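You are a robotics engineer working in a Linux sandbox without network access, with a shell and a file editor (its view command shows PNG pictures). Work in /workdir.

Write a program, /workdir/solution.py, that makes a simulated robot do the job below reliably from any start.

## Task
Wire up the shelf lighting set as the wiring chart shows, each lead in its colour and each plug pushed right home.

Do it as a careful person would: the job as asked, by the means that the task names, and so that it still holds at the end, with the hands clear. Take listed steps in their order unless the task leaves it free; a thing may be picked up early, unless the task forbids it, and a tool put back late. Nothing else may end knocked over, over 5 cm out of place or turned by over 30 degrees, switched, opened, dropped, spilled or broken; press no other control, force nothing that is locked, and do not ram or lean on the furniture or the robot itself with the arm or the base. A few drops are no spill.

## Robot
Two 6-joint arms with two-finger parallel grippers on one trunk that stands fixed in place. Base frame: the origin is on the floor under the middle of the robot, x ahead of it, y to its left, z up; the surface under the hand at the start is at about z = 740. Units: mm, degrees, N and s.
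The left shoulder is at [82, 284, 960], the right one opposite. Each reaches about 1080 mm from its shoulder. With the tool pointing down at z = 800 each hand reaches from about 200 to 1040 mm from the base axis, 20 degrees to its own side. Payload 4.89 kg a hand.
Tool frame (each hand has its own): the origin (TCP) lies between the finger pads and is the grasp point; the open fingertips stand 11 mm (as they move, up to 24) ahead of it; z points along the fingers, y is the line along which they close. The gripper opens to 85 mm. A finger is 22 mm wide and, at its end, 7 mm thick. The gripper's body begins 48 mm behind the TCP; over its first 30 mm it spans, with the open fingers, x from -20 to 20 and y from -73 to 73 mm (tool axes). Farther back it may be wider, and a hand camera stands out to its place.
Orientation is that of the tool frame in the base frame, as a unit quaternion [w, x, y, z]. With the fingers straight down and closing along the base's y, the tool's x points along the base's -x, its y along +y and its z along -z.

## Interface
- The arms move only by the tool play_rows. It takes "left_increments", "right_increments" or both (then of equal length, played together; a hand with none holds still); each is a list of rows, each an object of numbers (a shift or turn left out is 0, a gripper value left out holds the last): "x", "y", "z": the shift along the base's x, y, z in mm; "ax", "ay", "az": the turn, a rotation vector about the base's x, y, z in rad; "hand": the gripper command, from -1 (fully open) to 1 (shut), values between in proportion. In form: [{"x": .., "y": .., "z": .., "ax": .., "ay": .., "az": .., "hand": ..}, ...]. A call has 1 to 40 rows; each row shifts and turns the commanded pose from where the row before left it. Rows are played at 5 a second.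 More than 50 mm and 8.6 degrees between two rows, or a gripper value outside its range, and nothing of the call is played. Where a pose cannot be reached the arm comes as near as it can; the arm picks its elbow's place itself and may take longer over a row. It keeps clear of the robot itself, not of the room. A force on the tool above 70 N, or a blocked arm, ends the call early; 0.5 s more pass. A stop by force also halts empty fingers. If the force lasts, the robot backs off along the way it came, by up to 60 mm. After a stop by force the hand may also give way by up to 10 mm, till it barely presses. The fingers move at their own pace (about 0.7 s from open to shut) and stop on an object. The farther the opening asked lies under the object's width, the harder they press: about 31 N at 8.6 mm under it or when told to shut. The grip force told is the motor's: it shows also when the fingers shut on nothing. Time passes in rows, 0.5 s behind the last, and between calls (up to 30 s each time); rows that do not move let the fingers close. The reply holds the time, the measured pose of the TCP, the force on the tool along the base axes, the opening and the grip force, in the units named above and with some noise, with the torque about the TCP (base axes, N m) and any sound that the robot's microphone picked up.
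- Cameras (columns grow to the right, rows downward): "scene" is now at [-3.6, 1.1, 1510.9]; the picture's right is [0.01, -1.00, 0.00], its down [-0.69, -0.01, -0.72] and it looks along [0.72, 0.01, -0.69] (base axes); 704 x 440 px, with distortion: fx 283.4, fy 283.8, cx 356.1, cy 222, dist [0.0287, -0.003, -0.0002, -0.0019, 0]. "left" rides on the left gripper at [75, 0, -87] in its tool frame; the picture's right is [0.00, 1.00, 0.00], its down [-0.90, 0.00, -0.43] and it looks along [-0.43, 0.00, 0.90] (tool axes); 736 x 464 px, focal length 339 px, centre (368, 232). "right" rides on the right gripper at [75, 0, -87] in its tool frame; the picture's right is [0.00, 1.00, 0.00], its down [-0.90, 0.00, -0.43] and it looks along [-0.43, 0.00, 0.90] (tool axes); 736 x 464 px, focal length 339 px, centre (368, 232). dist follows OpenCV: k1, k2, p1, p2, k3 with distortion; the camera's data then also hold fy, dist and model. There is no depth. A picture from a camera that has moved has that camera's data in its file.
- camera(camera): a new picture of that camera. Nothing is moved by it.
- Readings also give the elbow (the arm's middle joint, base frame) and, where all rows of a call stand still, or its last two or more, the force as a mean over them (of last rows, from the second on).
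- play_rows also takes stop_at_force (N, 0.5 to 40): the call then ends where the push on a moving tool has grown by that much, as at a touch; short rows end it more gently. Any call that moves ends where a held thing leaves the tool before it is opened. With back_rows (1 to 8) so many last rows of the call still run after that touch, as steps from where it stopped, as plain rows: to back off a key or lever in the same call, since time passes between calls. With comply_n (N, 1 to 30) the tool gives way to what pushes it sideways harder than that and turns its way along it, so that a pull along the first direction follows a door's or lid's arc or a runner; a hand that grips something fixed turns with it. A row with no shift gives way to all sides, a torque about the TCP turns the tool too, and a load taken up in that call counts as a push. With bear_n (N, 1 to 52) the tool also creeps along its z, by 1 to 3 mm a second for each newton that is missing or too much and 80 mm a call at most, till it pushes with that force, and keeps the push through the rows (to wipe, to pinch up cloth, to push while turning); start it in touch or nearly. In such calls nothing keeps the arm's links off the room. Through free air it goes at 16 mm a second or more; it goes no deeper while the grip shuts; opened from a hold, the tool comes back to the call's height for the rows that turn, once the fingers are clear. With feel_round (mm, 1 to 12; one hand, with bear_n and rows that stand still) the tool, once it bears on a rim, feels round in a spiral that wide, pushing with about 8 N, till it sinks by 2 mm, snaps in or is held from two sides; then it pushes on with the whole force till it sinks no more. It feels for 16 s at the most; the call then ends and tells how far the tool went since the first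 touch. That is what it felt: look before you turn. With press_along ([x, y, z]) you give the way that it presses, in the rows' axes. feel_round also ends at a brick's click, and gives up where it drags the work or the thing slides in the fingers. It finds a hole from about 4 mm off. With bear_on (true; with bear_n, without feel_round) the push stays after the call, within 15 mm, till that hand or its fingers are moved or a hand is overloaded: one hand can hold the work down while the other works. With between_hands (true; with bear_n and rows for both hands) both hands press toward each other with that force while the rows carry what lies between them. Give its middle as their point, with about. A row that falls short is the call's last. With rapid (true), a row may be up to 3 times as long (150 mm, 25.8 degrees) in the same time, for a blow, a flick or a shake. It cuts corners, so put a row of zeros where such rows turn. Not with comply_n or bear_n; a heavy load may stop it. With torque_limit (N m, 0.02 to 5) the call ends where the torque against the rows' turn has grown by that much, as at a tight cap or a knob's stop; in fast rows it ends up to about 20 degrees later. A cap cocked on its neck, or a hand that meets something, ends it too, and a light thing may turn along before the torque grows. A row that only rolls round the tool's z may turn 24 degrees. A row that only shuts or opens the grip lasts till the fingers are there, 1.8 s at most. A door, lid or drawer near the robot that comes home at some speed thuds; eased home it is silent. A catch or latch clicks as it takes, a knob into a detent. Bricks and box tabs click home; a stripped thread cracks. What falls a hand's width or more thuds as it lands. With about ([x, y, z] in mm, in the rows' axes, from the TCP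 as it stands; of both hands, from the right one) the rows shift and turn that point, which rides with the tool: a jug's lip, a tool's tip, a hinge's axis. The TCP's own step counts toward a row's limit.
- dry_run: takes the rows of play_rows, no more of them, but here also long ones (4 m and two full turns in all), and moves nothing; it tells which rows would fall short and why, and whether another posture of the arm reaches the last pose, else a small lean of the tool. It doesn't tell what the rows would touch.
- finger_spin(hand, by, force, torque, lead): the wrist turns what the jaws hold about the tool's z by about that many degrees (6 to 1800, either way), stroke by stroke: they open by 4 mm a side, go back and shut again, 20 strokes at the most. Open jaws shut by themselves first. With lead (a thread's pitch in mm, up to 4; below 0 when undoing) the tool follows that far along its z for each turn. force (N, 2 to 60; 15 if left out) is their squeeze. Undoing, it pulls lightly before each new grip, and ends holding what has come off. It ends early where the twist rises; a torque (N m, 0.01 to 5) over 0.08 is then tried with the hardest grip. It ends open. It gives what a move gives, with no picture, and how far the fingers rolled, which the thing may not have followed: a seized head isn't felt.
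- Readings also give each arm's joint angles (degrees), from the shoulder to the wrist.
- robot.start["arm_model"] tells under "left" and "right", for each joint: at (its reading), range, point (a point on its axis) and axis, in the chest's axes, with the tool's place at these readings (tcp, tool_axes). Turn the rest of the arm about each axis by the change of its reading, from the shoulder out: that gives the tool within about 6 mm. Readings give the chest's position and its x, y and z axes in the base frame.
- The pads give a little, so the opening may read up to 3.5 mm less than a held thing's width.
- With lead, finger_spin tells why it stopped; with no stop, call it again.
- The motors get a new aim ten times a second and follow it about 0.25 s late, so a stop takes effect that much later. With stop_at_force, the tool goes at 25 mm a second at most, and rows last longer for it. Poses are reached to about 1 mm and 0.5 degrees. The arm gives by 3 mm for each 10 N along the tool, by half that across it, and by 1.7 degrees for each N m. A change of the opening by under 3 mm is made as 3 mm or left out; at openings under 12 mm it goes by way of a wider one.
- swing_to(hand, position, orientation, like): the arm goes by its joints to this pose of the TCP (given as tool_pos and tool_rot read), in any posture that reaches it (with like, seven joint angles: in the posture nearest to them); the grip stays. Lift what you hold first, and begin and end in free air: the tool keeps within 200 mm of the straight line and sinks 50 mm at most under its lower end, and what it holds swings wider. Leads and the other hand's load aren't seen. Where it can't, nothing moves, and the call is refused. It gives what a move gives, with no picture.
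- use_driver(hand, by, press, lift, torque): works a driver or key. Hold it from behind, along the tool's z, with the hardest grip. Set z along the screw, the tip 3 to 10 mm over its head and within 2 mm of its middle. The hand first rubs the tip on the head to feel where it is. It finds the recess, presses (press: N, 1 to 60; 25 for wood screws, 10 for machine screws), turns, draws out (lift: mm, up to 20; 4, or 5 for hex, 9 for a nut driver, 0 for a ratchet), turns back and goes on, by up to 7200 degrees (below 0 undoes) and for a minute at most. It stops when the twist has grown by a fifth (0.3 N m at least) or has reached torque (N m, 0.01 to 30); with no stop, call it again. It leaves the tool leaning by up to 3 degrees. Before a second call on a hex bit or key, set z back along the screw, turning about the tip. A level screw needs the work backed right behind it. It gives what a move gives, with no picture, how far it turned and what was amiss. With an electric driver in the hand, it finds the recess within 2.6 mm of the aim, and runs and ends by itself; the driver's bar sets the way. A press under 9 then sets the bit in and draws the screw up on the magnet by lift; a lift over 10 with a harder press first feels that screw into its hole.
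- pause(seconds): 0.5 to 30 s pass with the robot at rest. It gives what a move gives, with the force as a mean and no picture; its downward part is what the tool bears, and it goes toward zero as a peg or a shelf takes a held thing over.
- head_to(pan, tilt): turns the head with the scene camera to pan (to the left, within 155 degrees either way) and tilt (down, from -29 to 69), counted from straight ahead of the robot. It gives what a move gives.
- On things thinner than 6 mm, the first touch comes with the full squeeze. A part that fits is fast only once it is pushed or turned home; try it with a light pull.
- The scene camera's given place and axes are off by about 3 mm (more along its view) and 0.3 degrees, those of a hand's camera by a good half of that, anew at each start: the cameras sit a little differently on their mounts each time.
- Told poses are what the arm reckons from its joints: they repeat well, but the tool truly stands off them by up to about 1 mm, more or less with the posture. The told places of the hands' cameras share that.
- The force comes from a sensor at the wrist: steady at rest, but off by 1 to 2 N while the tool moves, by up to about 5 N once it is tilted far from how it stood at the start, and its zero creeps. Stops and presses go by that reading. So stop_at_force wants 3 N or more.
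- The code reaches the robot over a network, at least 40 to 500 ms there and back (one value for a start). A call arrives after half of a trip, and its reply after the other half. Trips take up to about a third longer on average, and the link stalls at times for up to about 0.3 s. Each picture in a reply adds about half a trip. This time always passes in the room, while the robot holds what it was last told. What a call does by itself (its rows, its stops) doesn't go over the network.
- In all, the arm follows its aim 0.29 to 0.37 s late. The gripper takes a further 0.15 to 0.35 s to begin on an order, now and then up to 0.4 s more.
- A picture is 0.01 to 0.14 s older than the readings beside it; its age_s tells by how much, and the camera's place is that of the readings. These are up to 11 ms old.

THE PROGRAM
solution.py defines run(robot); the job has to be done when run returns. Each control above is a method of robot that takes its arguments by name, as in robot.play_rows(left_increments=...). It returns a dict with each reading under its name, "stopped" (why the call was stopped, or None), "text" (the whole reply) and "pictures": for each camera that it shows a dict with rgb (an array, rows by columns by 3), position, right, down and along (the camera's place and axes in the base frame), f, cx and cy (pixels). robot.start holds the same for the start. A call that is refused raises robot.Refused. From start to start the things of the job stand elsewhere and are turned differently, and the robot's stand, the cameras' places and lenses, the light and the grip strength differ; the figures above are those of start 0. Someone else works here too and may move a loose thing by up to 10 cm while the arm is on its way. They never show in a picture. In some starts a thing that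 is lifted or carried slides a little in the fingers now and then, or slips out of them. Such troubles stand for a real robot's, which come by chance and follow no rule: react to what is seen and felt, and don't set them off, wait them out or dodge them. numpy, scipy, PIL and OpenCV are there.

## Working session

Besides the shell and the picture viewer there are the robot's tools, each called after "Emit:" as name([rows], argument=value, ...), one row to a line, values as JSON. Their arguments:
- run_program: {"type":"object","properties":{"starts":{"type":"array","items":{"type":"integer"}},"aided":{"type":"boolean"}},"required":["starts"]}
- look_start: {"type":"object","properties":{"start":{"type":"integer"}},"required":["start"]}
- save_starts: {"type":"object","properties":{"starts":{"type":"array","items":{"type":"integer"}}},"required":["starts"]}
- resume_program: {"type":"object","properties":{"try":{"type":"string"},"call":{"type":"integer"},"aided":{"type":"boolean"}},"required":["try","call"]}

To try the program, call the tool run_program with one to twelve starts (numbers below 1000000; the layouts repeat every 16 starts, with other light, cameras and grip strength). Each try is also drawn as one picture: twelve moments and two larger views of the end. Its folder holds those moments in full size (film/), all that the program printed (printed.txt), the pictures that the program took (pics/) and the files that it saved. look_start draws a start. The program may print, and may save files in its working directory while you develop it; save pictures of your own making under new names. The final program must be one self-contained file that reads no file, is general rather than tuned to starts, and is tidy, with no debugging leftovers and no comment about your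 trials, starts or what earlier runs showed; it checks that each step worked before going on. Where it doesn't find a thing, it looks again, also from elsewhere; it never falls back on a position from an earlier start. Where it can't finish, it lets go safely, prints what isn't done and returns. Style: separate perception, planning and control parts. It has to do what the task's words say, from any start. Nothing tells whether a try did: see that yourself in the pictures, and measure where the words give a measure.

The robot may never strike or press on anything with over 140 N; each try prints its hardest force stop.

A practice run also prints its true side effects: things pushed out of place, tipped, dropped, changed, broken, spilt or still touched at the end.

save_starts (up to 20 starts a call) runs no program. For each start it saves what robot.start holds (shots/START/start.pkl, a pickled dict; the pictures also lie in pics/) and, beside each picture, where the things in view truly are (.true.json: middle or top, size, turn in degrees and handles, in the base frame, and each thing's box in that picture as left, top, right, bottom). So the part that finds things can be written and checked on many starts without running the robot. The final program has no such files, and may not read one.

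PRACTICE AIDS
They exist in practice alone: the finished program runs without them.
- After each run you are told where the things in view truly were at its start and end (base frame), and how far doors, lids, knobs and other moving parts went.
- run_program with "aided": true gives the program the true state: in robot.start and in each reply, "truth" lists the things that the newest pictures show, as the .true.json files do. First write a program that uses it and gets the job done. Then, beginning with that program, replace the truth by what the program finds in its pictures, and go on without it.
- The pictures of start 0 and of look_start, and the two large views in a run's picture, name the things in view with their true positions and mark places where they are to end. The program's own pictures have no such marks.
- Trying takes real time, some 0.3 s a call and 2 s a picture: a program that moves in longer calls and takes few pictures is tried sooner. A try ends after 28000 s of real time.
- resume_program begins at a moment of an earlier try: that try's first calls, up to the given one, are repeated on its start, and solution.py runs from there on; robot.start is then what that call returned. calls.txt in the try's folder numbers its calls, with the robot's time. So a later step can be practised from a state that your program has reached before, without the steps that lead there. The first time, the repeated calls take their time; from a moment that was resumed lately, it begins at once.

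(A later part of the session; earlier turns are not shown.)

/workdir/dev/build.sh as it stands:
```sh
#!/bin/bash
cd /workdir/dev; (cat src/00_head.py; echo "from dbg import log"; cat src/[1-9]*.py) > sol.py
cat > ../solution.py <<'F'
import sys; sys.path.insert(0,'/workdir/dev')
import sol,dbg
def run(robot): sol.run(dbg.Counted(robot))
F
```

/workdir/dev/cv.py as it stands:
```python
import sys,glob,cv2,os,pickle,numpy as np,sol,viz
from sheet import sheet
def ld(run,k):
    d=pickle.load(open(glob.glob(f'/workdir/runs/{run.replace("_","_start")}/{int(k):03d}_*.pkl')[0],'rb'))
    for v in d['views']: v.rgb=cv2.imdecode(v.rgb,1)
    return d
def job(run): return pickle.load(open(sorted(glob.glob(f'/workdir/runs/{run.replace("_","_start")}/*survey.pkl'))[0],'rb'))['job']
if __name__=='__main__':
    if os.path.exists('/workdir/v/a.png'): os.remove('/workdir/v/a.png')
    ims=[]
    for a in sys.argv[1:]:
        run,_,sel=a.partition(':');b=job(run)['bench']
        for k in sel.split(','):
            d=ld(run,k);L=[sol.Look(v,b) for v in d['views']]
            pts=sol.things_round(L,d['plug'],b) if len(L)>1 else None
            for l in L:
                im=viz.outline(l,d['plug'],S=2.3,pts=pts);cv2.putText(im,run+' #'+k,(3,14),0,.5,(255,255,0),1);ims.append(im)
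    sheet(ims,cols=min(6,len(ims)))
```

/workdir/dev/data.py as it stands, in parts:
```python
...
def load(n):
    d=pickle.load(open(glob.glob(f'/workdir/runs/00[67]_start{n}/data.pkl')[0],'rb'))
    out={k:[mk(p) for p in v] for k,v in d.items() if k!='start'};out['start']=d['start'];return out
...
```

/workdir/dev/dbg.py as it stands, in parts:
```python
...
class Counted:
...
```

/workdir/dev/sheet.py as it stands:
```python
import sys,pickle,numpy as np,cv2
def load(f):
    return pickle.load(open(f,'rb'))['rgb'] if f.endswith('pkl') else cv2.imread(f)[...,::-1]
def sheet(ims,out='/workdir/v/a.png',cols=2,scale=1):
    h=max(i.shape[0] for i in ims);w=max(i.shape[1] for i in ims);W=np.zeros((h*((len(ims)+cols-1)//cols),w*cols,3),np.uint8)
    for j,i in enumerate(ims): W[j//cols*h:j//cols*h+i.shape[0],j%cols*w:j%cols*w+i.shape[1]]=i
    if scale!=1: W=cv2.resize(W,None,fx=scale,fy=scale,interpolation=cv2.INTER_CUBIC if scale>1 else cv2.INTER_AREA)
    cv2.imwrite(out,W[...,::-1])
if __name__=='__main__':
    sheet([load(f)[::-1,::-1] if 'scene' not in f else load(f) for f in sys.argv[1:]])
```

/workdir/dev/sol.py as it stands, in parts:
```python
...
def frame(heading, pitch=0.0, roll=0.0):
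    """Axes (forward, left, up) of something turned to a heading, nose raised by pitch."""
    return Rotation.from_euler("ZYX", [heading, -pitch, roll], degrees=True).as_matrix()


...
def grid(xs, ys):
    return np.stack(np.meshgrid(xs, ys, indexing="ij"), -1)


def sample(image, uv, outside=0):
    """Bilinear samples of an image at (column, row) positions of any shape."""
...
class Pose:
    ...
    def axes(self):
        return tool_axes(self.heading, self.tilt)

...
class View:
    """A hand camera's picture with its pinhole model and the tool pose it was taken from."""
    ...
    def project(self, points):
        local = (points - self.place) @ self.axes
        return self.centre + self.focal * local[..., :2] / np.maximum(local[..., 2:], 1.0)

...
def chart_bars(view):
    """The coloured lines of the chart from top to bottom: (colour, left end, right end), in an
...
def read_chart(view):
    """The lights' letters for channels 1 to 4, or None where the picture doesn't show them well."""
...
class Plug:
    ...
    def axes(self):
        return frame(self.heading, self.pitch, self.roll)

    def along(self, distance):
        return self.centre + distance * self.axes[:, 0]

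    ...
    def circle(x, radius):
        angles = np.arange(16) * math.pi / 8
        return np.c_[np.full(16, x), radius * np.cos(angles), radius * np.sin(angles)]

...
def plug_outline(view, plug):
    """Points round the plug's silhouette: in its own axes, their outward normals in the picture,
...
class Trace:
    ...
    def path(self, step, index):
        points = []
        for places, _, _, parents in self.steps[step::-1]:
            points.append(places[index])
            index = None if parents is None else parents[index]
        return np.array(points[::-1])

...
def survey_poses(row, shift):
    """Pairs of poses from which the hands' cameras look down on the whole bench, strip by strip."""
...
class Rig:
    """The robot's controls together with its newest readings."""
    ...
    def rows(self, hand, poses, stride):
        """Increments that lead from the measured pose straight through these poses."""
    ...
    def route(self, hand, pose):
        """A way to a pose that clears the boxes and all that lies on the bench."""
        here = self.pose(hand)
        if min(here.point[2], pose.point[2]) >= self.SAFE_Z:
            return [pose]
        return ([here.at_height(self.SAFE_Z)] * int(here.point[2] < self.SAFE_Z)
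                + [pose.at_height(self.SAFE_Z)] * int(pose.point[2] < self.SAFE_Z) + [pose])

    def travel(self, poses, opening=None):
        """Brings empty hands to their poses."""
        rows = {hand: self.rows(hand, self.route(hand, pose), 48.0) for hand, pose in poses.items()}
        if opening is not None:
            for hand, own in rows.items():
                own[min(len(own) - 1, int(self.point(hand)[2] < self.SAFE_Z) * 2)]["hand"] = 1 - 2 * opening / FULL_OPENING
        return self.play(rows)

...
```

View /workdir/v/a.png

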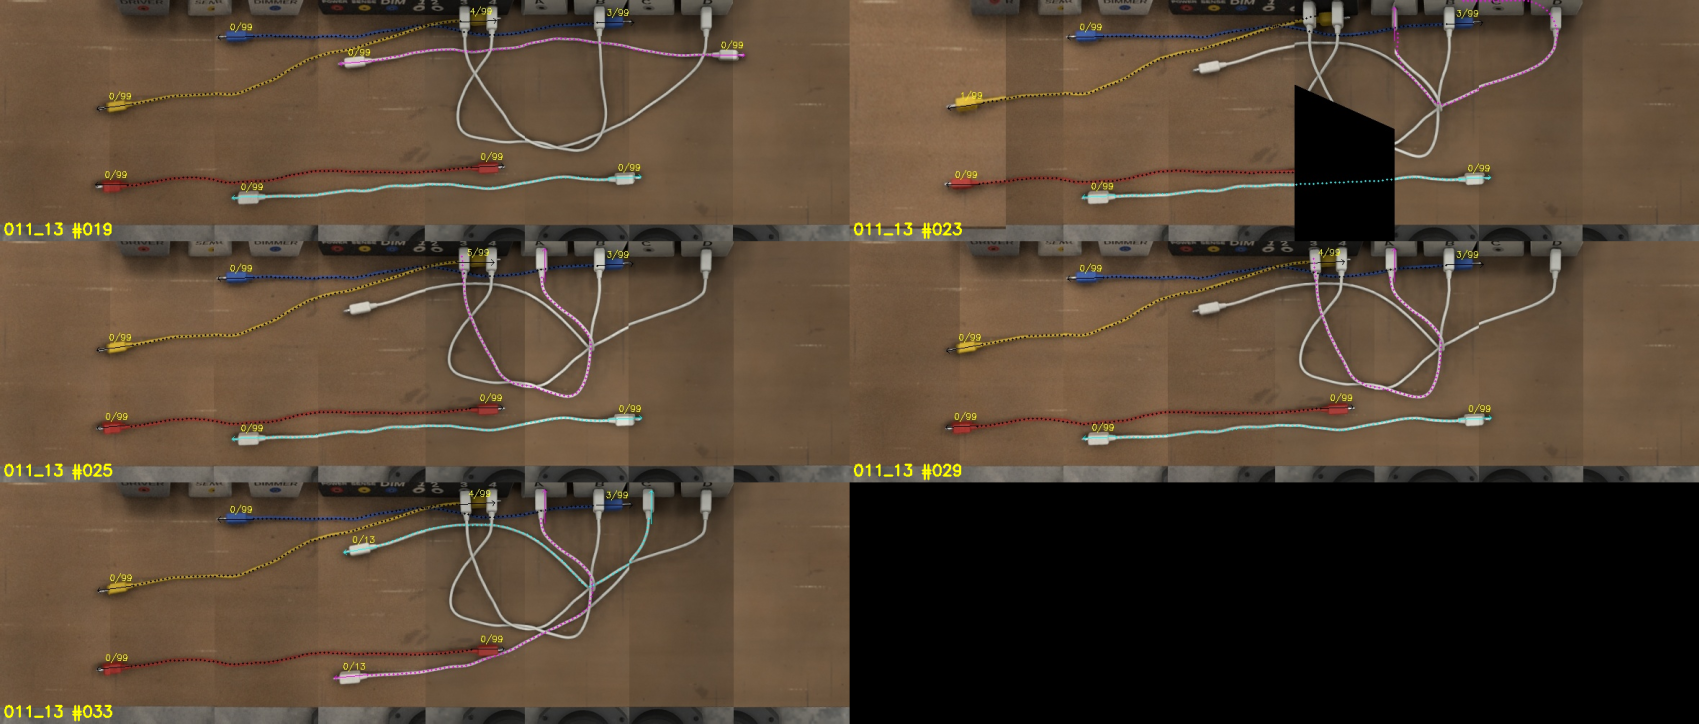

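```bash
cd /workdir; sed -n '244,262p' runs/011_start13/calls.txt | cut -c1-420; cd dev; cat > t13.py <<'F'
import sol,numpy as np,sys
from cv import ld
np.set_printoptions(precision=1,suppress=True,linewidth=200)
d=ld('011_13',23)
for v in d['views']: print(v.place,v.tool_point,np.round(v.axes[:,2],2))
d=ld('011_13',25)
for v in d['views']: print(v.place,v.tool_point)
F
python t13.py; cat viz.py
```

```text
244 433.8 s play_rows
245 435.7 s play_rows
246 437.7 s play_rows
247 438.0 s camera
248 438.3 s camera
249 442.2 s play_rows
250 442.4 s camera
251 442.9 s camera
252 445.5 s play_rows
253 445.8 s camera
254 446.1 s camera
255 447.9 s play_rows
256 448.2 s camera
257 448.6 s camera
258 454.0 s play_rows
259 457.2 s play_rows
260 458.5 s play_rows
261 459.8 s play_rows
262 461.1 s play_rows
[ 554.4  615.6 1078.1] [614.5 645.9 988.7] [ 0.3  0.2 -0.9]
[766.  113.2 941.2] [844.   80.5 861.3] [ 0.5 -0.2 -0.8]
[ 780.1  599.3 1018.2] [780.9 652.7 919.9] [ 0.   0.2 -1. ]
[ 780.7   21.4 1022.1] [781.2 -34.  919.7] [-0.  -0.2 -1. ]
[ 779.6  454.  1017.6] [780.2 507.3 919.3] [ 0.   0.2 -1. ]
[ 780.  -120.5 1021.3] [ 781.6 -176.6  919.3] [ 0.  -0.2 -1. ]
[ 780.1  308.8 1017.3] [780.7 362.2 919. ] [-0.   0.2 -1. ]
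[ 779.1 -268.3 1021.6] [ 780.1 -323.4  919.1] [ 0.  -0.2 -1. ]
[ 779.8  743.8 1018. ] [780.1 797.1 919.6]
[ 779.3  167.3 1021.6] [780.6 111.5 919.5]
[ 780.7  598.9 1017.4] [781.1 652.3 919.1]
[ 780.2   22.7 1021.7] [781.1 -33.1 919.6]
[ 778.5  455.4 1017.7] [779.8 509.1 919.6]
[ 780.  -121.3 1020.8] [ 781.1 -177.1  918.7]
[ 779.5  308.5 1016.7] [780.5 362.1 918.5]
[ 778.7 -268.7 1021.9] [ 780.1 -323.8  919.4]
import numpy as np,cv2,sol
PAL=[(255,0,255),(0,255,255),(0,255,0),(255,128,0)]
def mosaic(m):
    out=np.zeros(m.places.shape[:2]+(3,),np.uint8)
    for look,(a,b) in zip(m.looks,m.strips):
        s=np.s_[:,int(round(a-m.origin[1])):int(round(b-m.origin[1]))+1];out[s]=sol.sample(look.view.rgb,look.view.project(m.places[s]))
    return out
def draw(m,leads,extra=()):
    im=np.ascontiguousarray(mosaic(m)[::-1,::-1]);H,W=im.shape[:2]
    P=lambda p:(np.array([W-1,H-1])-m.pixels(p)).round().astype(np.int32);w=0
    for l in leads:
        c=PAL[w%4] if l.colour=='white' else (0,0,0);w+=l.colour=='white'
        for p in P(l.path): cv2.circle(im,tuple(int(x) for x in p),1,c,-1)
        for e in l.ends:
            cv2.arrowedLine(im,tuple(P(e.tail).tolist()),tuple(P(e.tip).tolist()),c,1)
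            if e.socket is None: cv2.putText(im,'%.0f/%.0f'%(e.doubt,min(l.sureness,99)),tuple((P(e.centre)+[-10,-10]).tolist()),0,.38,(255,255,0),1)
    for p in extra: cv2.circle(im,tuple(P(p).tolist()),6,(255,255,255),1)
    return im[:335,110:-110]
def outline(look,plug,S=4,r=40,pts=None):
    v=look.view;c=v.project(plug.centre).round().astype(int);r=int(r*v.focal/v.depth(plug.centre));S=S*60/r
    im=cv2.warpAffine(v.rgb,np.array([[-S,0,S*(c[0]+r)],[0,-S,S*(c[1]+r)]],float),(int(2*r*S),int(2*r*S)),flags=cv2.INTER_CUBIC)
    loc,n,_=sol.plug_outline(v,plug)
    for p in (c+r-v.project(plug.centre+loc@plug.axes.T))*S: cv2.circle(im,tuple(int(round(x)) for x in p),1,(0,255,0),-1)
    if pts is not None and len(pts):
        for p in (c+r-v.project(pts))*S: cv2.circle(im,tuple(int(round(x)) for x in p),0,(255,0,255),-1)
    return im
```

```bash
cd /workdir; awk -F'[][]' '$2>=508 && $2<=533' runs/011_start7/log.txt | cut -c1-200; echo; awk -F'[][]' '$2>=527 && $2<=590' runs/011_start0/log.txt | cut -c1-200; echo;  awk -F'[][]' '$2>=379 && $2<=395' runs/011_start7/log.txt | cut -c1-200; cd dev; python cv.py 011_7:38,39,53 011_0:52,53,54,7
```

```text
[508] survey [('r', 2, 99), ('y', 2, 99)] #050
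[508] STEP plug yellow[744.3  20.6 746.5] h-100 p0 r0 the controller's yellow socket 
[515] inspect yellow[744.2  21.  745.7] h-100 p0 r-6 quality 0.56 #051
[515] grasp left 13 open 22.9 cost 7.3 z 770.7 
[520] pregrasp [ 0.5 -0.3  0. ] quality 0.66 #052
[522] gripped 13.3 35.0 [1.  1.6 0.9] 
[523] carried [802.1  21.  822.1] [0.2 0.  0.3] 13.3 None None 
[524] carried [847.3  21.3 789.8] [0.7 0.1 0. ] 13.3 None None 
[528] held [6.5 0.  4.5] pitch -3 sharp 0.70 #053
[528] put down yellow[753.3  -3.  746.5] h-80 p0 r0 
[529] carried [751.8   4.3 823.3] [ 1.3  0.  -0.2] 13.3 None None 
[532] MISHAP the plug has slid in the fingers 

[527] survey [('r', 2, 99), ('y', 2, 99)] #051
[527] STEP plug yellow[813.5  68.3 746.5] h-90 p0 r0 the controller's yellow socket 
[534] inspect yellow[813.1  69.1 752.2] h-92 p-7 r9 quality 0.68 #052
[534] grasp left 13 open 17.7 cost 5.4 z 775.6 
[539] pregrasp [-0.3  0.5  0. ] quality 0.52 #053
[541] gripped 13.6 30.6 [-0.3 -0.3 -0.8] 
[542] carried [814.7 104.  778. ] [-0.7 -0.9 -0.3] 13.6 None None 
[543] carried [802.6 119.1 819.7] [ 0.3  0.  -0.7] 13.6 None None 
[544] carried [846.7 118.6 785.9] [ 0.2 -0.7 -1. ] 13.6 None None 
[547] held [0. 0. 0.] pitch -3 sharp 0.68 #054
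[547] socket [ 0.   0.1 -0.3] 
[551]  push 9.0: depth 0.5 force 11.3 [-11.3  -0.5  -0.2] None 
[552]  push 0.0: depth -3.8 force -2.7 [ 2.7  0.9 -1.8] None 
[556]  push 9.0: depth -2.9 force 24.8 [-24.8   3.3   2.6] None 
[557]  push 0.0: depth -3.9 force -0.1 [0.1 0.4 0.1] None 
[561]  push 9.0: depth 0.6 force 13.1 [-13.1   2.1   2.8] None 
[562]  push 0.0: depth -4.0 force -0.4 [0.4 0.5 0. ] None 
[564]  push 9.0: depth -2.8 force 23.2 [-23.2   2.8   4.3] None 
[565]  push 0.0: depth -4.4 force 0.0 [0.  0.5 0.2] None 
[567]  push 9.0: depth -2.7 force 23.4 [-23.4   3.5   3.4] None 
[568]  push 0.0: depth -3.3 force 0.1 [-0.1  0.7 -0.4] None 
[572]  push 9.0: depth -2.4 force 23.3 [-23.3   2.    4.6] None 
[573]  push 0.0: depth -4.7 force -0.5 [ 0.5 -1.1  0.3] None 
[576]  push 9.0: depth 0.4 force 14.2 [-14.2   1.9   3.1] None 
[577]  push 0.0: depth -3.7 force 0.6 [-0.6  0.5 -0.5] None 
[579]  push 9.0: depth -1.9 force 19.6 [-19.6   1.7   3.3] None 
[580]  push 0.0: depth -4.2 force 0.4 [-0.4  0.1 -0.3] None 
[583]  push 9.0: depth -1.8 force 22.2 [-22.2   2.6   3.7] None 
[584]  push 0.0: depth -3.7 force -0.2 [0.2 0.4 0.5] None 
[585] carried [841.4 116.4 788.7] [-0.5 -0.2 -0.6] 12.9 None None 
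[585] put down yellow[765.6 142.9 746.5] h-80 p0 r0 
[586] carried [764.5 151.1 820. ] [ 0.2  0.6 -0.1] 13.3 None None 
[589] MISHAP the plug doesn't go into its socket 

[379] survey [('r', 2, 92), ('y', 2, 99), ('b', 2, 99)] #037
[379] STEP plug blue[819.3  -8.4 746.5] h-65 p0 r0 the controller's blue socket 
[386] inspect blue[820.2  -9.  747.4] h-66 p-1 r2 quality 0.75 #038
[386] grasp right 13 open 16.7 cost 26.5 z 771.5 
[391] pregrasp [0.  0.1 0. ] quality 0.83 #039
[392] descent stopped [-0.8  0.8  6.6] 
[394] MISHAP the fingers met something beside the plug 
```

View /workdir/v/a.png

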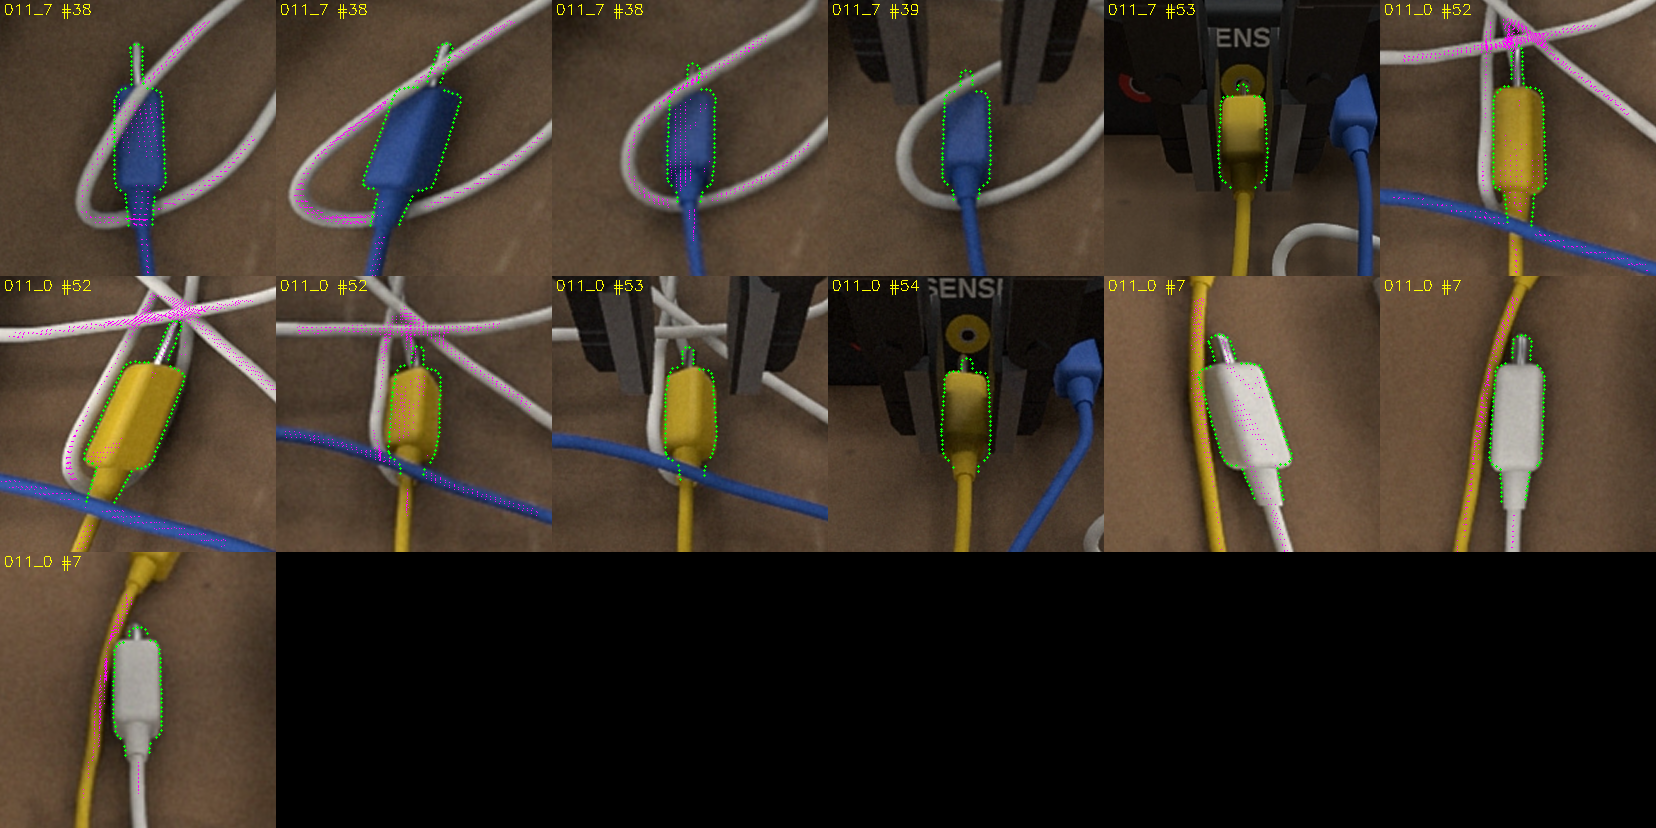

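```bash
cd /workdir; python3 - <<'F'
import re,glob
for f in sorted(glob.glob('runs/011_start*/log.txt')):
    cur=''
    for l in open(f):
        if 'STEP plug' in l: cur=f[5:-8]+' '+l.split()[3].split('[')[0]
        m=re.search(r'inspect \w+\[.*? (\S+)\] h\S+ (p\S+) (r\S+)',l)
        if m: cur+=' z%s %s %s'%m.groups()
        m=re.search(r'held (\[.*?\]) pitch (\S+)',l)
        if m: cur+=' held %s %s'%m.groups()
        m=re.search(r'socket (\[.*?\])',l)
        if m: cur+=' sock %s'%m.groups()
        m=re.search(r'push (\S+): depth (\S+) force (\S+) \[.*?\] (.*)',l)
        if m: cur+=' |%s/%.0f%s'%(m.group(2),float(m.group(3)),'*' if 'snap' in m.group(4) else '')
        if 'survey' in l and cur: print(re.sub(' +',' ',cur));cur=''
F
grep -h -B1 -A3 -i "miss\|poke" runs/010_start*/log.txt | head -40
```

```text
011_start0 white z746.4 p-0 r1 held [0.5 0. 0. ] 0 sock [-0. -0.1 -0.3] |2.7/6 |8.3/11* |8.3/19 |8.3/22 |8.3/4
011_start0 white z744.8 p-1 r-3
011_start0 white z751.2 p-0 r-8 held [0. 0. 0.] -3 sock [-0. -1.2 -0.7] |1.6/10 |6.5/17* |6.6/20 |6.5/4
011_start0 white z746.5 p-0 r-2 held [ 0.5 -0. 0. ] 0 sock [-0. -0.9 -0.3] |2.7/8 |8.4/12* |8.4/19 |8.4/23 |8.5/3
011_start0 white z746.8 p-4 r-2 held [-0.5 0. 0. ] 0 sock [-0. -1.6 0. ] |2.8/7 |8.7/11* |8.7/20 |8.7/20 |8.7/8
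011_start0 white z745.8 p-0 r-1 held [0. 0. 0.] 0 sock [-0. -0.5 -0.4] |1.9/6 |8.9/10* |8.9/17 |8.9/21 |8.9/4
011_start0 white z746.3 p0 r-2 held [ 0.5 -0. 0. ] 0 sock [-0. -1.6 -0.4] |2.3/10 |7.7/14* |7.7/21 |7.8/5
011_start0 white z746.1 p0 r1 held [0.5 0. 0. ] 0 sock [-0. -0. -0.6] |2.4/8 |8.6/10* |8.5/21 |8.6/3
011_start0 white z745.7 p0 r-3 held [0. 0. 0.] 0 sock [ 0. 0. -0.7] |2.3/8 |8.9/9* |8.9/17 |8.9/24 |9.0/5
011_start0 blue z745.5 p0 r-2 held [ 1. -0. -1.5] -3 sock [-0. -0.1 -0.2] |3.5/3 |13.5/7* |14.6/12 |14.6/18 |14.6/25 |14.6/3
011_start0 blue z746.1 p0 r2 held [ 0.5 -0. 0. ] 0 sock [ 0. 0.2 -0.6] |3.1/4 |13.1/12* |13.1/21 |13.2/4
011_start0 yellow z747.1 p-0 r-4 held [1. 0. 0.] -3 sock [ 0. 0.4 -0.3] |2.8/7 |12.0/16* |12.0/22 |12.0/4
011_start0 yellow z752.2 p-7 r9 held [0. 0. 0.] -3 sock [ 0. 0.1 -0.3] |0.5/11 |-3.8/-3 |-2.9/25 |-3.9/-0 |0.6/13 |-4.0/-0 |-2.8/23 |-4.4/0 |-2.7/23 |-3.3/0 |-2.4/23 |-4.7/-0 |0.4/14 |-3.7/1 |-1.9/20 |-4.2/0 |-1.8/22 |-3.7/-0
011_start0 yellow z745.9 p1 r8 held [1.5 0. 0. ] -3 sock [ 0. 0.3 -0.6] |3.1/5 |12.6/14* |12.6/23 |12.6/4
011_start0 red z746.1 p-0 r-1 held [0.5 0. 0. ] -3 sock [ 0. 0.5 -0.1] |2.0/8 |7.9/14* |8.0/20 |7.9/4
011_start0 red z745.2 p-0 r-0 held [0.5 0. 0. ] 0 sock [0. 0.3 0. ] |2.8/6 |8.6/10* |8.7/21 |8.6/4
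011_start13 white held [ 0.5 -0. 0. ] 0 sock [0. 0.2 0.7] |2.6/5 |9.0/8* |9.7/14 |9.6/20 |9.7/7
011_start13 white z747.6 p-1 r1 held [-0.5 0. 0. ] 0 sock [-0. -0.2 0.4] |2.7/8 |8.5/10* |8.5/17 |8.5/19 |8.6/23 |8.5/7
011_start13 white z745.7 p-1 r-1 held [ 0.5 -0. 0. ] 0 sock [-0. -0.1 -0.4] |2.2/7 |8.8/9* |8.9/16 |8.8/24 |8.8/4
011_start13 white z747.4 p-0 r0 held [0. 0. 0.] 0 sock [-0. -0.1 0.5] |2.5/9 |8.0/14* |8.0/21 |8.0/8
011_start13 white z745.7 p-1 r4 held [0. 0. 0.] 0 sock [-0. -0.2 -0.8] |1.9/7 |8.6/9* |8.6/16 |8.6/23 |8.6/5
011_start13 white z745.8 p-1 r2 held [0. 0. 0.] 0 sock [-0. -0. -0.7] |2.3/6 |9.0/7* |9.0/15 |9.0/23 |9.1/3
011_start13 white z748.8 p-0 r-2 held [0. 0. 0.] 0 sock [-0. -1.2 0.1] |-3.1/24 |-4.1/0 |1.3/11 |6.2/17* |6.2/24 |6.1/5
011_start13 white held [0. 0. 0.] 0 sock [-0. -1.1 -0.1] |2.5/8 |8.1/11* |8.1/21 |8.2/5
011_start13 blue z746.2 p0 r-0 held [ 0.5 -0. 0. ] 0 sock [-0. -0.4 -0.3] |3.2/5 |13.1/12* |13.1/20 |13.3/23 |13.4/4
011_start13 yellow z746.7 p0 r-3 held [1. 0. 0.] -3 sock [ 0. 0. -0.5] |4.7/3 |12.2/16* |12.2/22 |12.2/5
011_start13 blue z748.2 p7 r1 held [0.5 0. 0. ] 0 sock [-0. -1.1 0.4] |3.3/5 |13.1/11* |13.1/22 |13.1/4
011_start13 yellow z747.1 p1 r7 held [ 0.5 -0. 0. ] 0 sock [-0. -1.1 -0.1] |3.0/5 |13.1/15* |13.2/21 |13.1/5
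011_start13 red z745.6 p0 r0 held [ 1. -0. 0.] 0 sock [-0. -0.7 -0.4] |2.2/9 |7.5/14* |7.5/21 |7.4/4
011_start13 red z746.2 p-1 r2 held [1.5 0. 0. ] -3 sock [-0. -1.3 0.3] |2.0/7 |7.8/10* |7.9/21 |7.9/5
011_start7 white z746.6 p-0 r2 held [0.5 0. 0. ] 0 sock [-0. 1.1 -0.5] |2.1/8 |7.9/12* |8.0/18 |8.0/24 |8.0/5
011_start7 white z745.9 p-1 r-1 held [ 0.5 -0. 0. ] 3 sock [ 0. -0.1 0.1] |1.9/6 |8.5/8* |8.9/15 |8.9/24 |8.8/3
011_start7 white z746.4 p0 r-0 held [0. 0. 0.] 0 sock [ 0. -0.4 -0.3] |2.7/7 |8.6/13* |8.6/20 |8.6/23 |8.6/4
011_start7 white z746.4 p-0 r1 held [ 1. -0. 0.] 0 sock [ 0. -0.8 0.2] |2.7/8 |7.9/12* |7.9/19 |8.0/23 |7.9/6
011_start7 white z746.2 p0 r4 held [ 0.5 -0. 0. ] 0 sock [ 0. -0.2 -0.6] |2.4/7 |8.2/14* |8.2/22 |8.2/5
011_start7 white z747.6 p-1 r1 held [-0.5 -0. 0. ] 0 sock [ 0. -0.7 -0.2] |1.8/9 |7.3/14* |7.3/24 |7.2/4
011_start7 white z746.8 p0 r3 held [-0.5 0. 0. ] 0 sock [-0. 0.7 -0.4] |2.7/8 |8.2/13* |8.2/21 |8.1/5
011_start7 white z746.6 p0 r-1 held [0. 0. 0.] 0 sock [ 0. -0.6 -0.2] |2.4/7 |8.2/12* |8.2/18 |8.2/22 |8.2/6
011_start7 blue z745.8 p-0 r-0 held [0.5 0. 0. ] 0 sock [ 0. -0.1 -0.5] |3.5/5 |13.5/11* |13.6/20 |13.6/4
011_start7 blue z747.4 p-1 r2
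011_start7 blue z746.1 p0 r1 held [ 0.5 -0. 0. ] 0 sock [ 0. -0.3 -0.4] |3.6/4 |13.5/11* |13.5/17 |13.6/24 |13.6/4
011_start7 yellow z745.6 p-0 r-2 held [ 1. -0. 0.] 0 sock [-0. 0.7 -0.4] |3.3/5 |13.1/11* |13.1/20 |13.1/20 |13.2/24 |13.1/4
011_start7 yellow z745.7 p0 r-6 held [6.5 0. 4.5] -3
011_start7 yellow z751.4 p-4 r14 held [ 1. -0. 0.] 0 sock [ 0. -0.4 0.1] |3.2/5 |12.8/14* |13.0/22 |12.9/3
011_start7 red z744.9 p-1 r-1 held [ 1. -0. 0.] 0 sock [-0. 0.9 -0.5] |2.3/7 |9.1/9* |9.1/16 |9.1/24 |9.1/3
011_start7 red z746.8 p0 r-2 held [ 0.5 -0. 0. ] 0 sock [-0. 0.1 -0.3] |2.6/10 |7.7/13* |7.8/24 |7.8/4
```

```bash
cd /workdir; grep -n "held" runs/011_start0/log.txt | cut -c1-90 | head -20; grep -n -A3 "held" runs/011_start13/log.txt | grep -B2 "depth -3.1"; cd dev; cat > hv.py <<'F'
import sys,cv2,numpy as np,sol
from cv import ld,job
from sheet import sheet
ims=[]
for a in sys.argv[1:]:
    run,_,sel=a.partition(':')
    for k in sel.split(','):
        d=ld(run,k);v=d['views'][0];p=d['expected'];c=v.project(p.along(12));S=5;r=42
        im=cv2.warpAffine(v.rgb,np.array([[-S,0,S*(c[0]+r*.7)],[0,-S,S*(c[1]+r*1.2)]],float),(int(1.4*r*S),int(2.6*r*S)),flags=cv2.INTER_CUBIC)
        im=(255*(im/255.)**.6).astype(np.uint8)
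        loc,n,_=sol.plug_outline(v,p)
        for q in (c+[r*.7,r*1.2]-v.project(p.centre+loc@p.axes.T))*S: cv2.circle(im,tuple(int(round(x)) for x in q),1,(0,255,0),-1)
        cv2.putText(im,run+' #'+k,(3,14),0,.5,(255,255,0),1);ims.append(im)
sheet(ims,cols=min(6,len(ims)))
F
python hv.py 011_0:54,50,58,13,17 011_13:36
```

```text
9:[47] held [0.5 0.  0. ] pitch 0 sharp 0.73 #004
37:[144] held [0. 0. 0.] pitch -3 sharp 0.83 #013
51:[183] held [ 0.5 -0.   0. ] pitch 0 sharp 0.67 #017
69:[235] held [-0.5  0.   0. ] pitch 0 sharp 0.82 #022
84:[273] held [0. 0. 0.] pitch 0 sharp 0.77 #026
99:[309] held [ 0.5 -0.   0. ] pitch 0 sharp 0.81 #030
113:[345] held [0.5 0.  0. ] pitch 0 sharp 0.74 #034
127:[382] held [0. 0. 0.] pitch 0 sharp 0.84 #038
144:[424] held [ 1.  -0.  -1.5] pitch -3 sharp 0.65 #042
160:[466] held [ 0.5 -0.   0. ] pitch 0 sharp 0.75 #046
176:[506] held [1. 0. 0.] pitch -3 sharp 0.69 #050
191:[547] held [0. 0. 0.] pitch -3 sharp 0.68 #054
224:[619] held [1.5 0.  0. ] pitch -3 sharp 0.78 #058
240:[657] held [0.5 0.  0. ] pitch -3 sharp 0.66 #062
254:[698] held [0.5 0.  0. ] pitch 0 sharp 0.65 #066
123:[378] held [0. 0. 0.] pitch 0 sharp 0.76 #036
124-[378] socket [-0.  -1.2  0.1] 
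125-[382]  push 9.0: depth -3.1 force 23.5 [-23.5   0.8   6. ] None 
```

View /workdir/v/a.png

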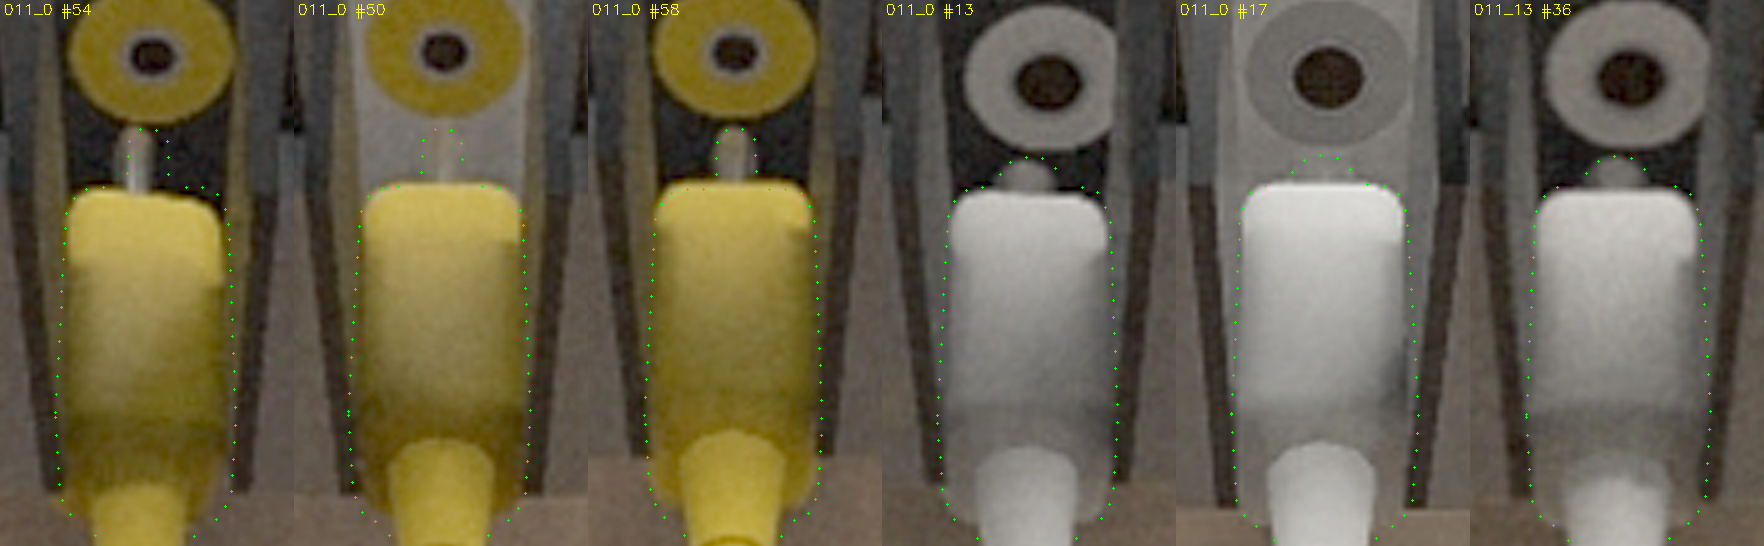

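```bash
cd /workdir/dev; cat e6.py | head -30; ls ../shots | head -40; cat > ../solution.py <<'F'
import sys; sys.path.insert(0,'/workdir/dev')
import sol,dbg,pickle,numpy as np
from cv import ld
def run(robot):
    st=pickle.load(open('/workdir/shots/13/start.pkl','rb'))
    now=dict(robot.start)
    rig=sol.Rig(dbg.Counted(robot,st));rig.reading.update({k:v for k,v in now.items() if k!='pictures'})
    print(now['text'])
    row=ld('011_13',23)['job']['bench'].row
    poses=sol.survey_poses(row,np.zeros(3))[0]
    print(rig.rows('right',rig.route('right',poses['right']),48))
    r=rig.travel(poses,85.)
    print(r['text'])
F
```

```text
import sys; sys.path.insert(0,'/workdir/dev')
from sol import *
import pickle
np.set_printoptions(precision=1,suppress=True,linewidth=200)
def mkrig(robot,n):
    st=pickle.load(open(f'/workdir/shots/{n}/start.pkl','rb'))
    class R: 
        start=st
        def __getattr__(s,k): return getattr(robot,k)
    rig=Rig(R());rig.reading.update(robot.start);return rig
def run(robot):
    rig=mkrig(robot,13);h='left';out=[]
    def where():
        out.append(rig.view(h));t=min((t for t in rig.reading['truth'] if 'plug' in t['name']),key=lambda t:np.linalg.norm(np.array(t['centre'])-rig.point(h)));return np.array(t['centre'])
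    for F,tilt,op,step in ((10,0,8,2),(20,0,0,5),(6,-6,8,2),(10,10,8,2)):
        c=where();print('plug',c,'F',F,'tilt',tilt)
        R=tool_axes(0,tilt);pose=Pose(np.array([min(c[0]+6,882.4),c[1]+2,754.])-24*R[:,2],0,tilt)
        rig.move(h,pose.shifted([0,0,10]),opening=op);rig.settle(h,pose.shifted([0,0,10]))
        r=rig.move(h,pose.shifted([0,0,-8]),stride=1.5,stop_at_force=4)
        rig.play({h:[{'z':-F/3.}, {}]});print(' press',rig.point(h)-pose.point,rig.force(h),where())
        for j in range(3):
            rig.play({h:[{'x':-step*1.}]*(6//step)});print(' drag',rig.point(h)-pose.point,rig.force(h),where())
        rig.play({h:[{'z':6.}]*3})
    print(where())
    pickle.dump(out,open('data.pkl','wb'))
0
1
10
11
12
13
14
15
2
3
4
5
6
7
8
9
```

Emit:
resume_program(try="011_start13", call=245, aided=true)

```text
start 13: the program ran to its end; ended at 438 s after 1 calls; force stops 0; side effects: none; picture: runs/012_start13/film.png
truly, at the start (base frame, mm): red lead middle [671.0, 409.0, 743.0]; red plug middle [658.0, 670.0, 746.0], turned 3.0 degrees; red plug middle [684.0, 148.0, 746.0], turned -177.0 degrees; yellow lead middle [825.0, 411.0, 743.0]; yellow plug middle [768.0, 666.0, 746.0], turned 9.0 degrees; yellow plug middle [887.0, 157.0, 747.0], turned -177.0 degrees; blue lead middle [872.0, 236.0, 743.0]; blue plug middle [863.0, 500.0, 746.0], turned 2.0 degrees; blue plug middle [882.0, -26.0, 746.0], turned -177.0 degrees; white lead middle [656.0, 219.0, 743.0]; white plug middle [643.0, 480.0, 746.0], turned 3.0 degrees; white plug middle [669.0, -42.0, 746.0], turned -177.0 degrees; white lead middle [815.0, 270.0, 743.0]; white plug middle [821.0, 531.0, 746.0], turned 1.0 degrees; white plug middle [811.0,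 9.0, 746.0], turned 179.0 degrees; white lead middle [771.0, 153.0, 743.0]
truly, at the end (base frame, mm): red lead middle [671.0, 409.0, 743.0]; red plug middle [658.0, 670.0, 746.0], turned 3.0 degrees; red plug middle [684.0, 148.0, 746.0], turned -177.0 degrees; yellow lead middle [825.0, 411.0, 743.0]; yellow plug middle [768.0, 666.0, 746.0], turned 9.0 degrees; yellow plug middle [887.0, 156.0, 747.0], turned -176.0 degrees; blue lead middle [872.0, 236.0, 743.0]; blue plug middle [863.0, 500.0, 746.0], turned 2.0 degrees; blue plug middle [882.0, -26.0, 746.0], turned -177.0 degrees; white lead middle [656.0, 219.0, 743.0]; white plug middle [643.0, 480.0, 746.0], turned 3.0 degrees; white plug middle [669.0, -42.0, 746.0], turned -177.0 degrees; white lead middle [764.0, 96.0, 754.0]; white plug middle [881.0, 145.0, 764.0], turned -90.0 degrees; white plug middle [881.0, -4.0, 764.0], turned -90.0 degrees; white lead middle [781.0, 34.0, 757.0]
345952507, 'ay': 0.030311612411438763, 'az': -0.12081936910216029}, {'x': -6.869963495953357, 'y': 3.198797626580273, 'z': 6.054444763448146, 'ax': 0.017196343850758893, 'ay': 0.02844622723534753, 'az': -0.12081936910216044}, {'x': -6.869963495953357, 'y': 3.198797626580287, 'z': 6.054444763448259, 'ax': 0.02049977693942721, 'ay': 0.026166032010839724, 'az': -0.12081936910216033}, {'x': -6.869963495953357, 'y': 3.198797626580287, 'z': 6.054444763448259, 'ax': 0.023504277118841125, 'ay': 0.02350427711884113, 'az': -0.12081936910216023}, {'x': -6.869963495953357, 'y': 3.198797626580287, 'z': 6.054444763448259, 'ax': 0.02616603201083975, 'ay': 0.02049977693942722, 'az': -0.12081936910216044}, {'x': -6.869963495953357, 'y': 3.198797626580273, 'z': 6.054444763448146, 'ax': 0.028446227235347486, 'ay': 0.017196343850758865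, 'az': -0.1208193691021602}, {'x': -6.869963495953357, 'y': 3.198797626580287, 'z': 6.054444763448259, 'ax': 0.030311612411438812, 'ay': 0.013642149345952525, 'az': -0.12081936910216068}, {'x': -6.869963495953243, 'y': 3.198797626580273, 'z': 6.054444763448259, 'ax': 0.03173498602276437, 'ay': 0.009889021584237118, 'az': -0.12081936910216004}, {'x': -6.869963495953357, 'y': 3.1987976265803013, 'z': 6.054444763448146, 'ax': 0.03269559207691315, 'ay': 0.005991689619686322, 'az': -0.12081936910216047}, {'x': -6.869963495953357, 'y': 3.198797626580273, 'z': 6.054444763448259, 'ax': 0.03317942277451889, 'ay': 0.0020069853283704374, 'az': -0.12081936910216015}]
clock: 437.7
left_tool_pos: [614.5, 645.1, 989.0]
left_tool_rot: [-0.031, -0.238, 0.971, -0.009]
left_force: [-0.8, -1.0, 0.1]
left_ft_torque: [0.14, -0.12, 0.0]
left_grip_width: 84.7
left_gripper_force: 0.1
left_joint angles: [-34.9, 17.6, 0.0, 91.4, 105.4, 90.3, -7.4]
left_elbow: [170.1, 487.8, 1365.1]
right_tool_pos: [843.9, 80.8, 861.3]
right_tool_rot: [0.054, 0.209, 0.976, -0.009]
right_force: [0.2, 0.4, 0.3]
right_ft_torque: [-0.07, 0.01, -0.02]
right_grip_width: 85.1
right_gripper_force: 0.1
right_joint angles: [25.5, 78.3, 0.0, 4.7, 87.3, 94.6, 49.5]
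right_elbow: [433.1, -235.0, 1047.0]
right hand out of reach, approached as far as the arm can: row 4 (row 4: joint 3 at its end (1 is at the shoulder); short by 5.0 mm and 4.0 degrees)
left joints allow a turn about the tool's z of: [160.0, -180.0]
right joints allow a turn about the tool's z of: [120.0, -220.0]
chest position: [-0.0, 0.2, 960.1]
chest axes: [[1.0, 0.0, 0.0], [0.0, 1.0, 0.0], [0.0, 0.0, 1.0]]
head pan, tilt: [11.8, 42.9]
```

```bash
cd /workdir/dev; ./build.sh; ls ../runs; cat > t14.py <<'F'
import sol,glob,json,cv2,numpy as np
from sheet import sheet
from PIL import Image
def views():
    for f in sorted(glob.glob('/workdir/runs/*/pics/0[01]*_*t.json')):
        j=json.load(open(f))
        al=np.array(j['along'])
        if al[0]>0.95 and j['position'][2]>900:
            v=sol.View.__new__(sol.View);v.rgb=np.array(Image.open(f[:-4]+'png').convert('RGB'));v.focal=j['f'];v.centre=np.array([j['cx'],j['cy']])-.5
            v.axes=np.array([j['right'],j['down'],j['along']]).T;v.place=np.array(j['position']);yield f,v
if __name__=='__main__':
    print(open(glob.glob('/workdir/runs/011_start8/pics/017_left.json')[0]).read())
    for f in sorted(glob.glob('/workdir/runs/*/pics/01[5-8]*_*t.json')):
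        j=json.load(open(f));print(f,j['position'],j['along'])
F
python t14.py | cut -c1-300 | head -40
```

```text
002_start1
003_start0
004_start0
005_start0
006_start0
006_start1
007_start13
007_start14
007_start2
007_start3
007_start4
007_start5
007_start7
007_start8
008_start0
008_start12
008_start13
009_start13
010_start0
010_start13
010_start7
010_start8
011_start0
011_start13
011_start7
011_start8
012_start13
{"position": [759.9, 15.4, 975.1], "right": [-0.006, 1.0, 0.0007], "down": [0.1366, 0.0002, 0.9906], "along": [0.9906, 0.006, -0.1365], "f": 338.9, "cx": 368.0, "cy": 232.0, "age_s": 0.037}
/workdir/runs/003_start0/pics/017_left.json [694.3, 313.2, 887.2] [0.4311, -0.0028, -0.9024]
/workdir/runs/006_start0/pics/016_right.json [724.6, -111.1, 918.9] [0.9857, 0.0004, -0.1683]
/workdir/runs/006_start1/pics/016_right.json [725.0, -111.2, 917.9] [0.9861, -0.0053, -0.1664]
/workdir/runs/007_start13/pics/017_right.json [724.8, 100.5, 918.4] [0.9863, -0.0017, -0.1649]
/workdir/runs/007_start14/pics/017_right.json [725.5, -108.4, 918.5] [0.9866, -0.0031, -0.163]
/workdir/runs/007_start2/pics/017_right.json [724.7, -108.9, 918.0] [0.9866, -0.0058, -0.1631]
/workdir/runs/007_start3/pics/016_right.json [725.6, -109.9, 919.5] [0.9864, 0.0018, -0.1644]
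/workdir/runs/007_start3/pics/018_right.json [768.2, -90.4, 869.5] [0.9999, 0.0018, 0.0116]
/workdir/runs/007_start4/pics/017_right.json [725.1, -109.9, 918.1] [0.9863, -0.0044, -0.1649]
/workdir/runs/007_start5/pics/016_right.json [726.3, -110.9, 918.4] [0.9859, 0.0026, -0.1672]
/workdir/runs/007_start7/pics/016_right.json [724.4, -110.9, 918.3] [0.9857, 0.001, -0.1686]
/workdir/runs/007_start8/pics/016_right.json [724.7, -109.0, 917.2] [0.9871, 0.0013, -0.1606]
/workdir/runs/007_start8/pics/018_right.json [767.8, -90.2, 869.4] [1.0, 0.0024, 0.0013]
/workdir/runs/008_start0/pics/017_left.json [759.0, 17.4, 975.9] [0.9897, 0.001, -0.1433]
/workdir/runs/008_start12/pics/017_left.json [759.2, 18.0, 975.6] [0.9903, 0.0029, -0.1384]
/workdir/runs/008_start13/pics/017_left.json [759.3, 217.8, 975.5] [0.9907, -0.0041, -0.1355]
/workdir/runs/010_start0/pics/018_left.json [760.4, 16.7, 974.4] [0.9909, -0.0023, -0.1339]
/workdir/runs/010_start13/pics/018_left.json [760.3, 218.4, 976.3] [0.9898, -0.0015, -0.1423]
/workdir/runs/010_start7/pics/018_right.json [758.2, -85.0, 974.8] [0.9909, -0.0031, -0.1343]
/workdir/runs/010_start8/pics/018_left.json [759.7, 14.5, 974.4] [0.9907, 0.0023, -0.1362]
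/workdir/runs/011_start0/pics/018_left.json [759.6, 15.4, 975.1] [0.9903, 0.0064, -0.1388]
/workdir/runs/011_start13/pics/018_left.json [760.6, 218.5, 974.0] [0.9902, -0.0015, -0.1398]
/workdir/runs/011_start7/pics/018_right.json [759.0, -83.2, 975.3] [0.99, -0.0035, -0.1408]
/workdir/runs/011_start8/pics/017_left.json [759.9, 15.4, 975.1] [0.9906, 0.006, -0.1365]
```

```bash
cd /workdir/dev; cat > t15.py <<'F'
import sol,cv2,numpy as np,math
from sol import *
from t14 import views
from sheet import sheet
ims=[]
for f,v in views():
    if v.place[2]<950: continue
    print(f[14:],read_chart(v),chart_bars(v)[0] is not None)
    up=frame(0,-20)[:,2]
    o=grid(np.arange(110,-170,-.6),np.arange(200,-200,-.6))
    p=np.array([1060,v.place[1]+20,900.])+o[...,:1]*up+o[...,1:]*np.array([0,1,0])
    ims.append(sample(v.rgb,v.project(p)))
sheet(ims[:9],cols=3,scale=.7)
F
python t15.py
```

```text
008_start0/pics/017_left.json ['C', 'A', 'D', 'B'] True
008_start0/pics/019_left.json ['C', 'A', 'D', 'B'] True
008_start12/pics/017_left.json ['C', 'A', 'D', 'B'] True
008_start12/pics/019_left.json ['C', 'A', 'D', 'B'] True
008_start13/pics/017_left.json ['C', 'A', 'D', 'B'] True
008_start13/pics/019_left.json ['C', 'A', 'D', 'B'] True
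010_start0/pics/018_left.json ['C', 'A', 'D', 'B'] True
010_start13/pics/018_left.json ['C', 'A', 'D', 'B'] True
010_start7/pics/018_right.json ['C', 'A', 'D', 'B'] True
010_start8/pics/018_left.json ['C', 'A', 'D', 'B'] True
011_start0/pics/018_left.json ['C', 'A', 'D', 'B'] True
011_start13/pics/018_left.json ['C', 'A', 'D', 'B'] True
011_start7/pics/018_right.json ['C', 'A', 'D', 'B'] True
011_start8/pics/017_left.json None True
```

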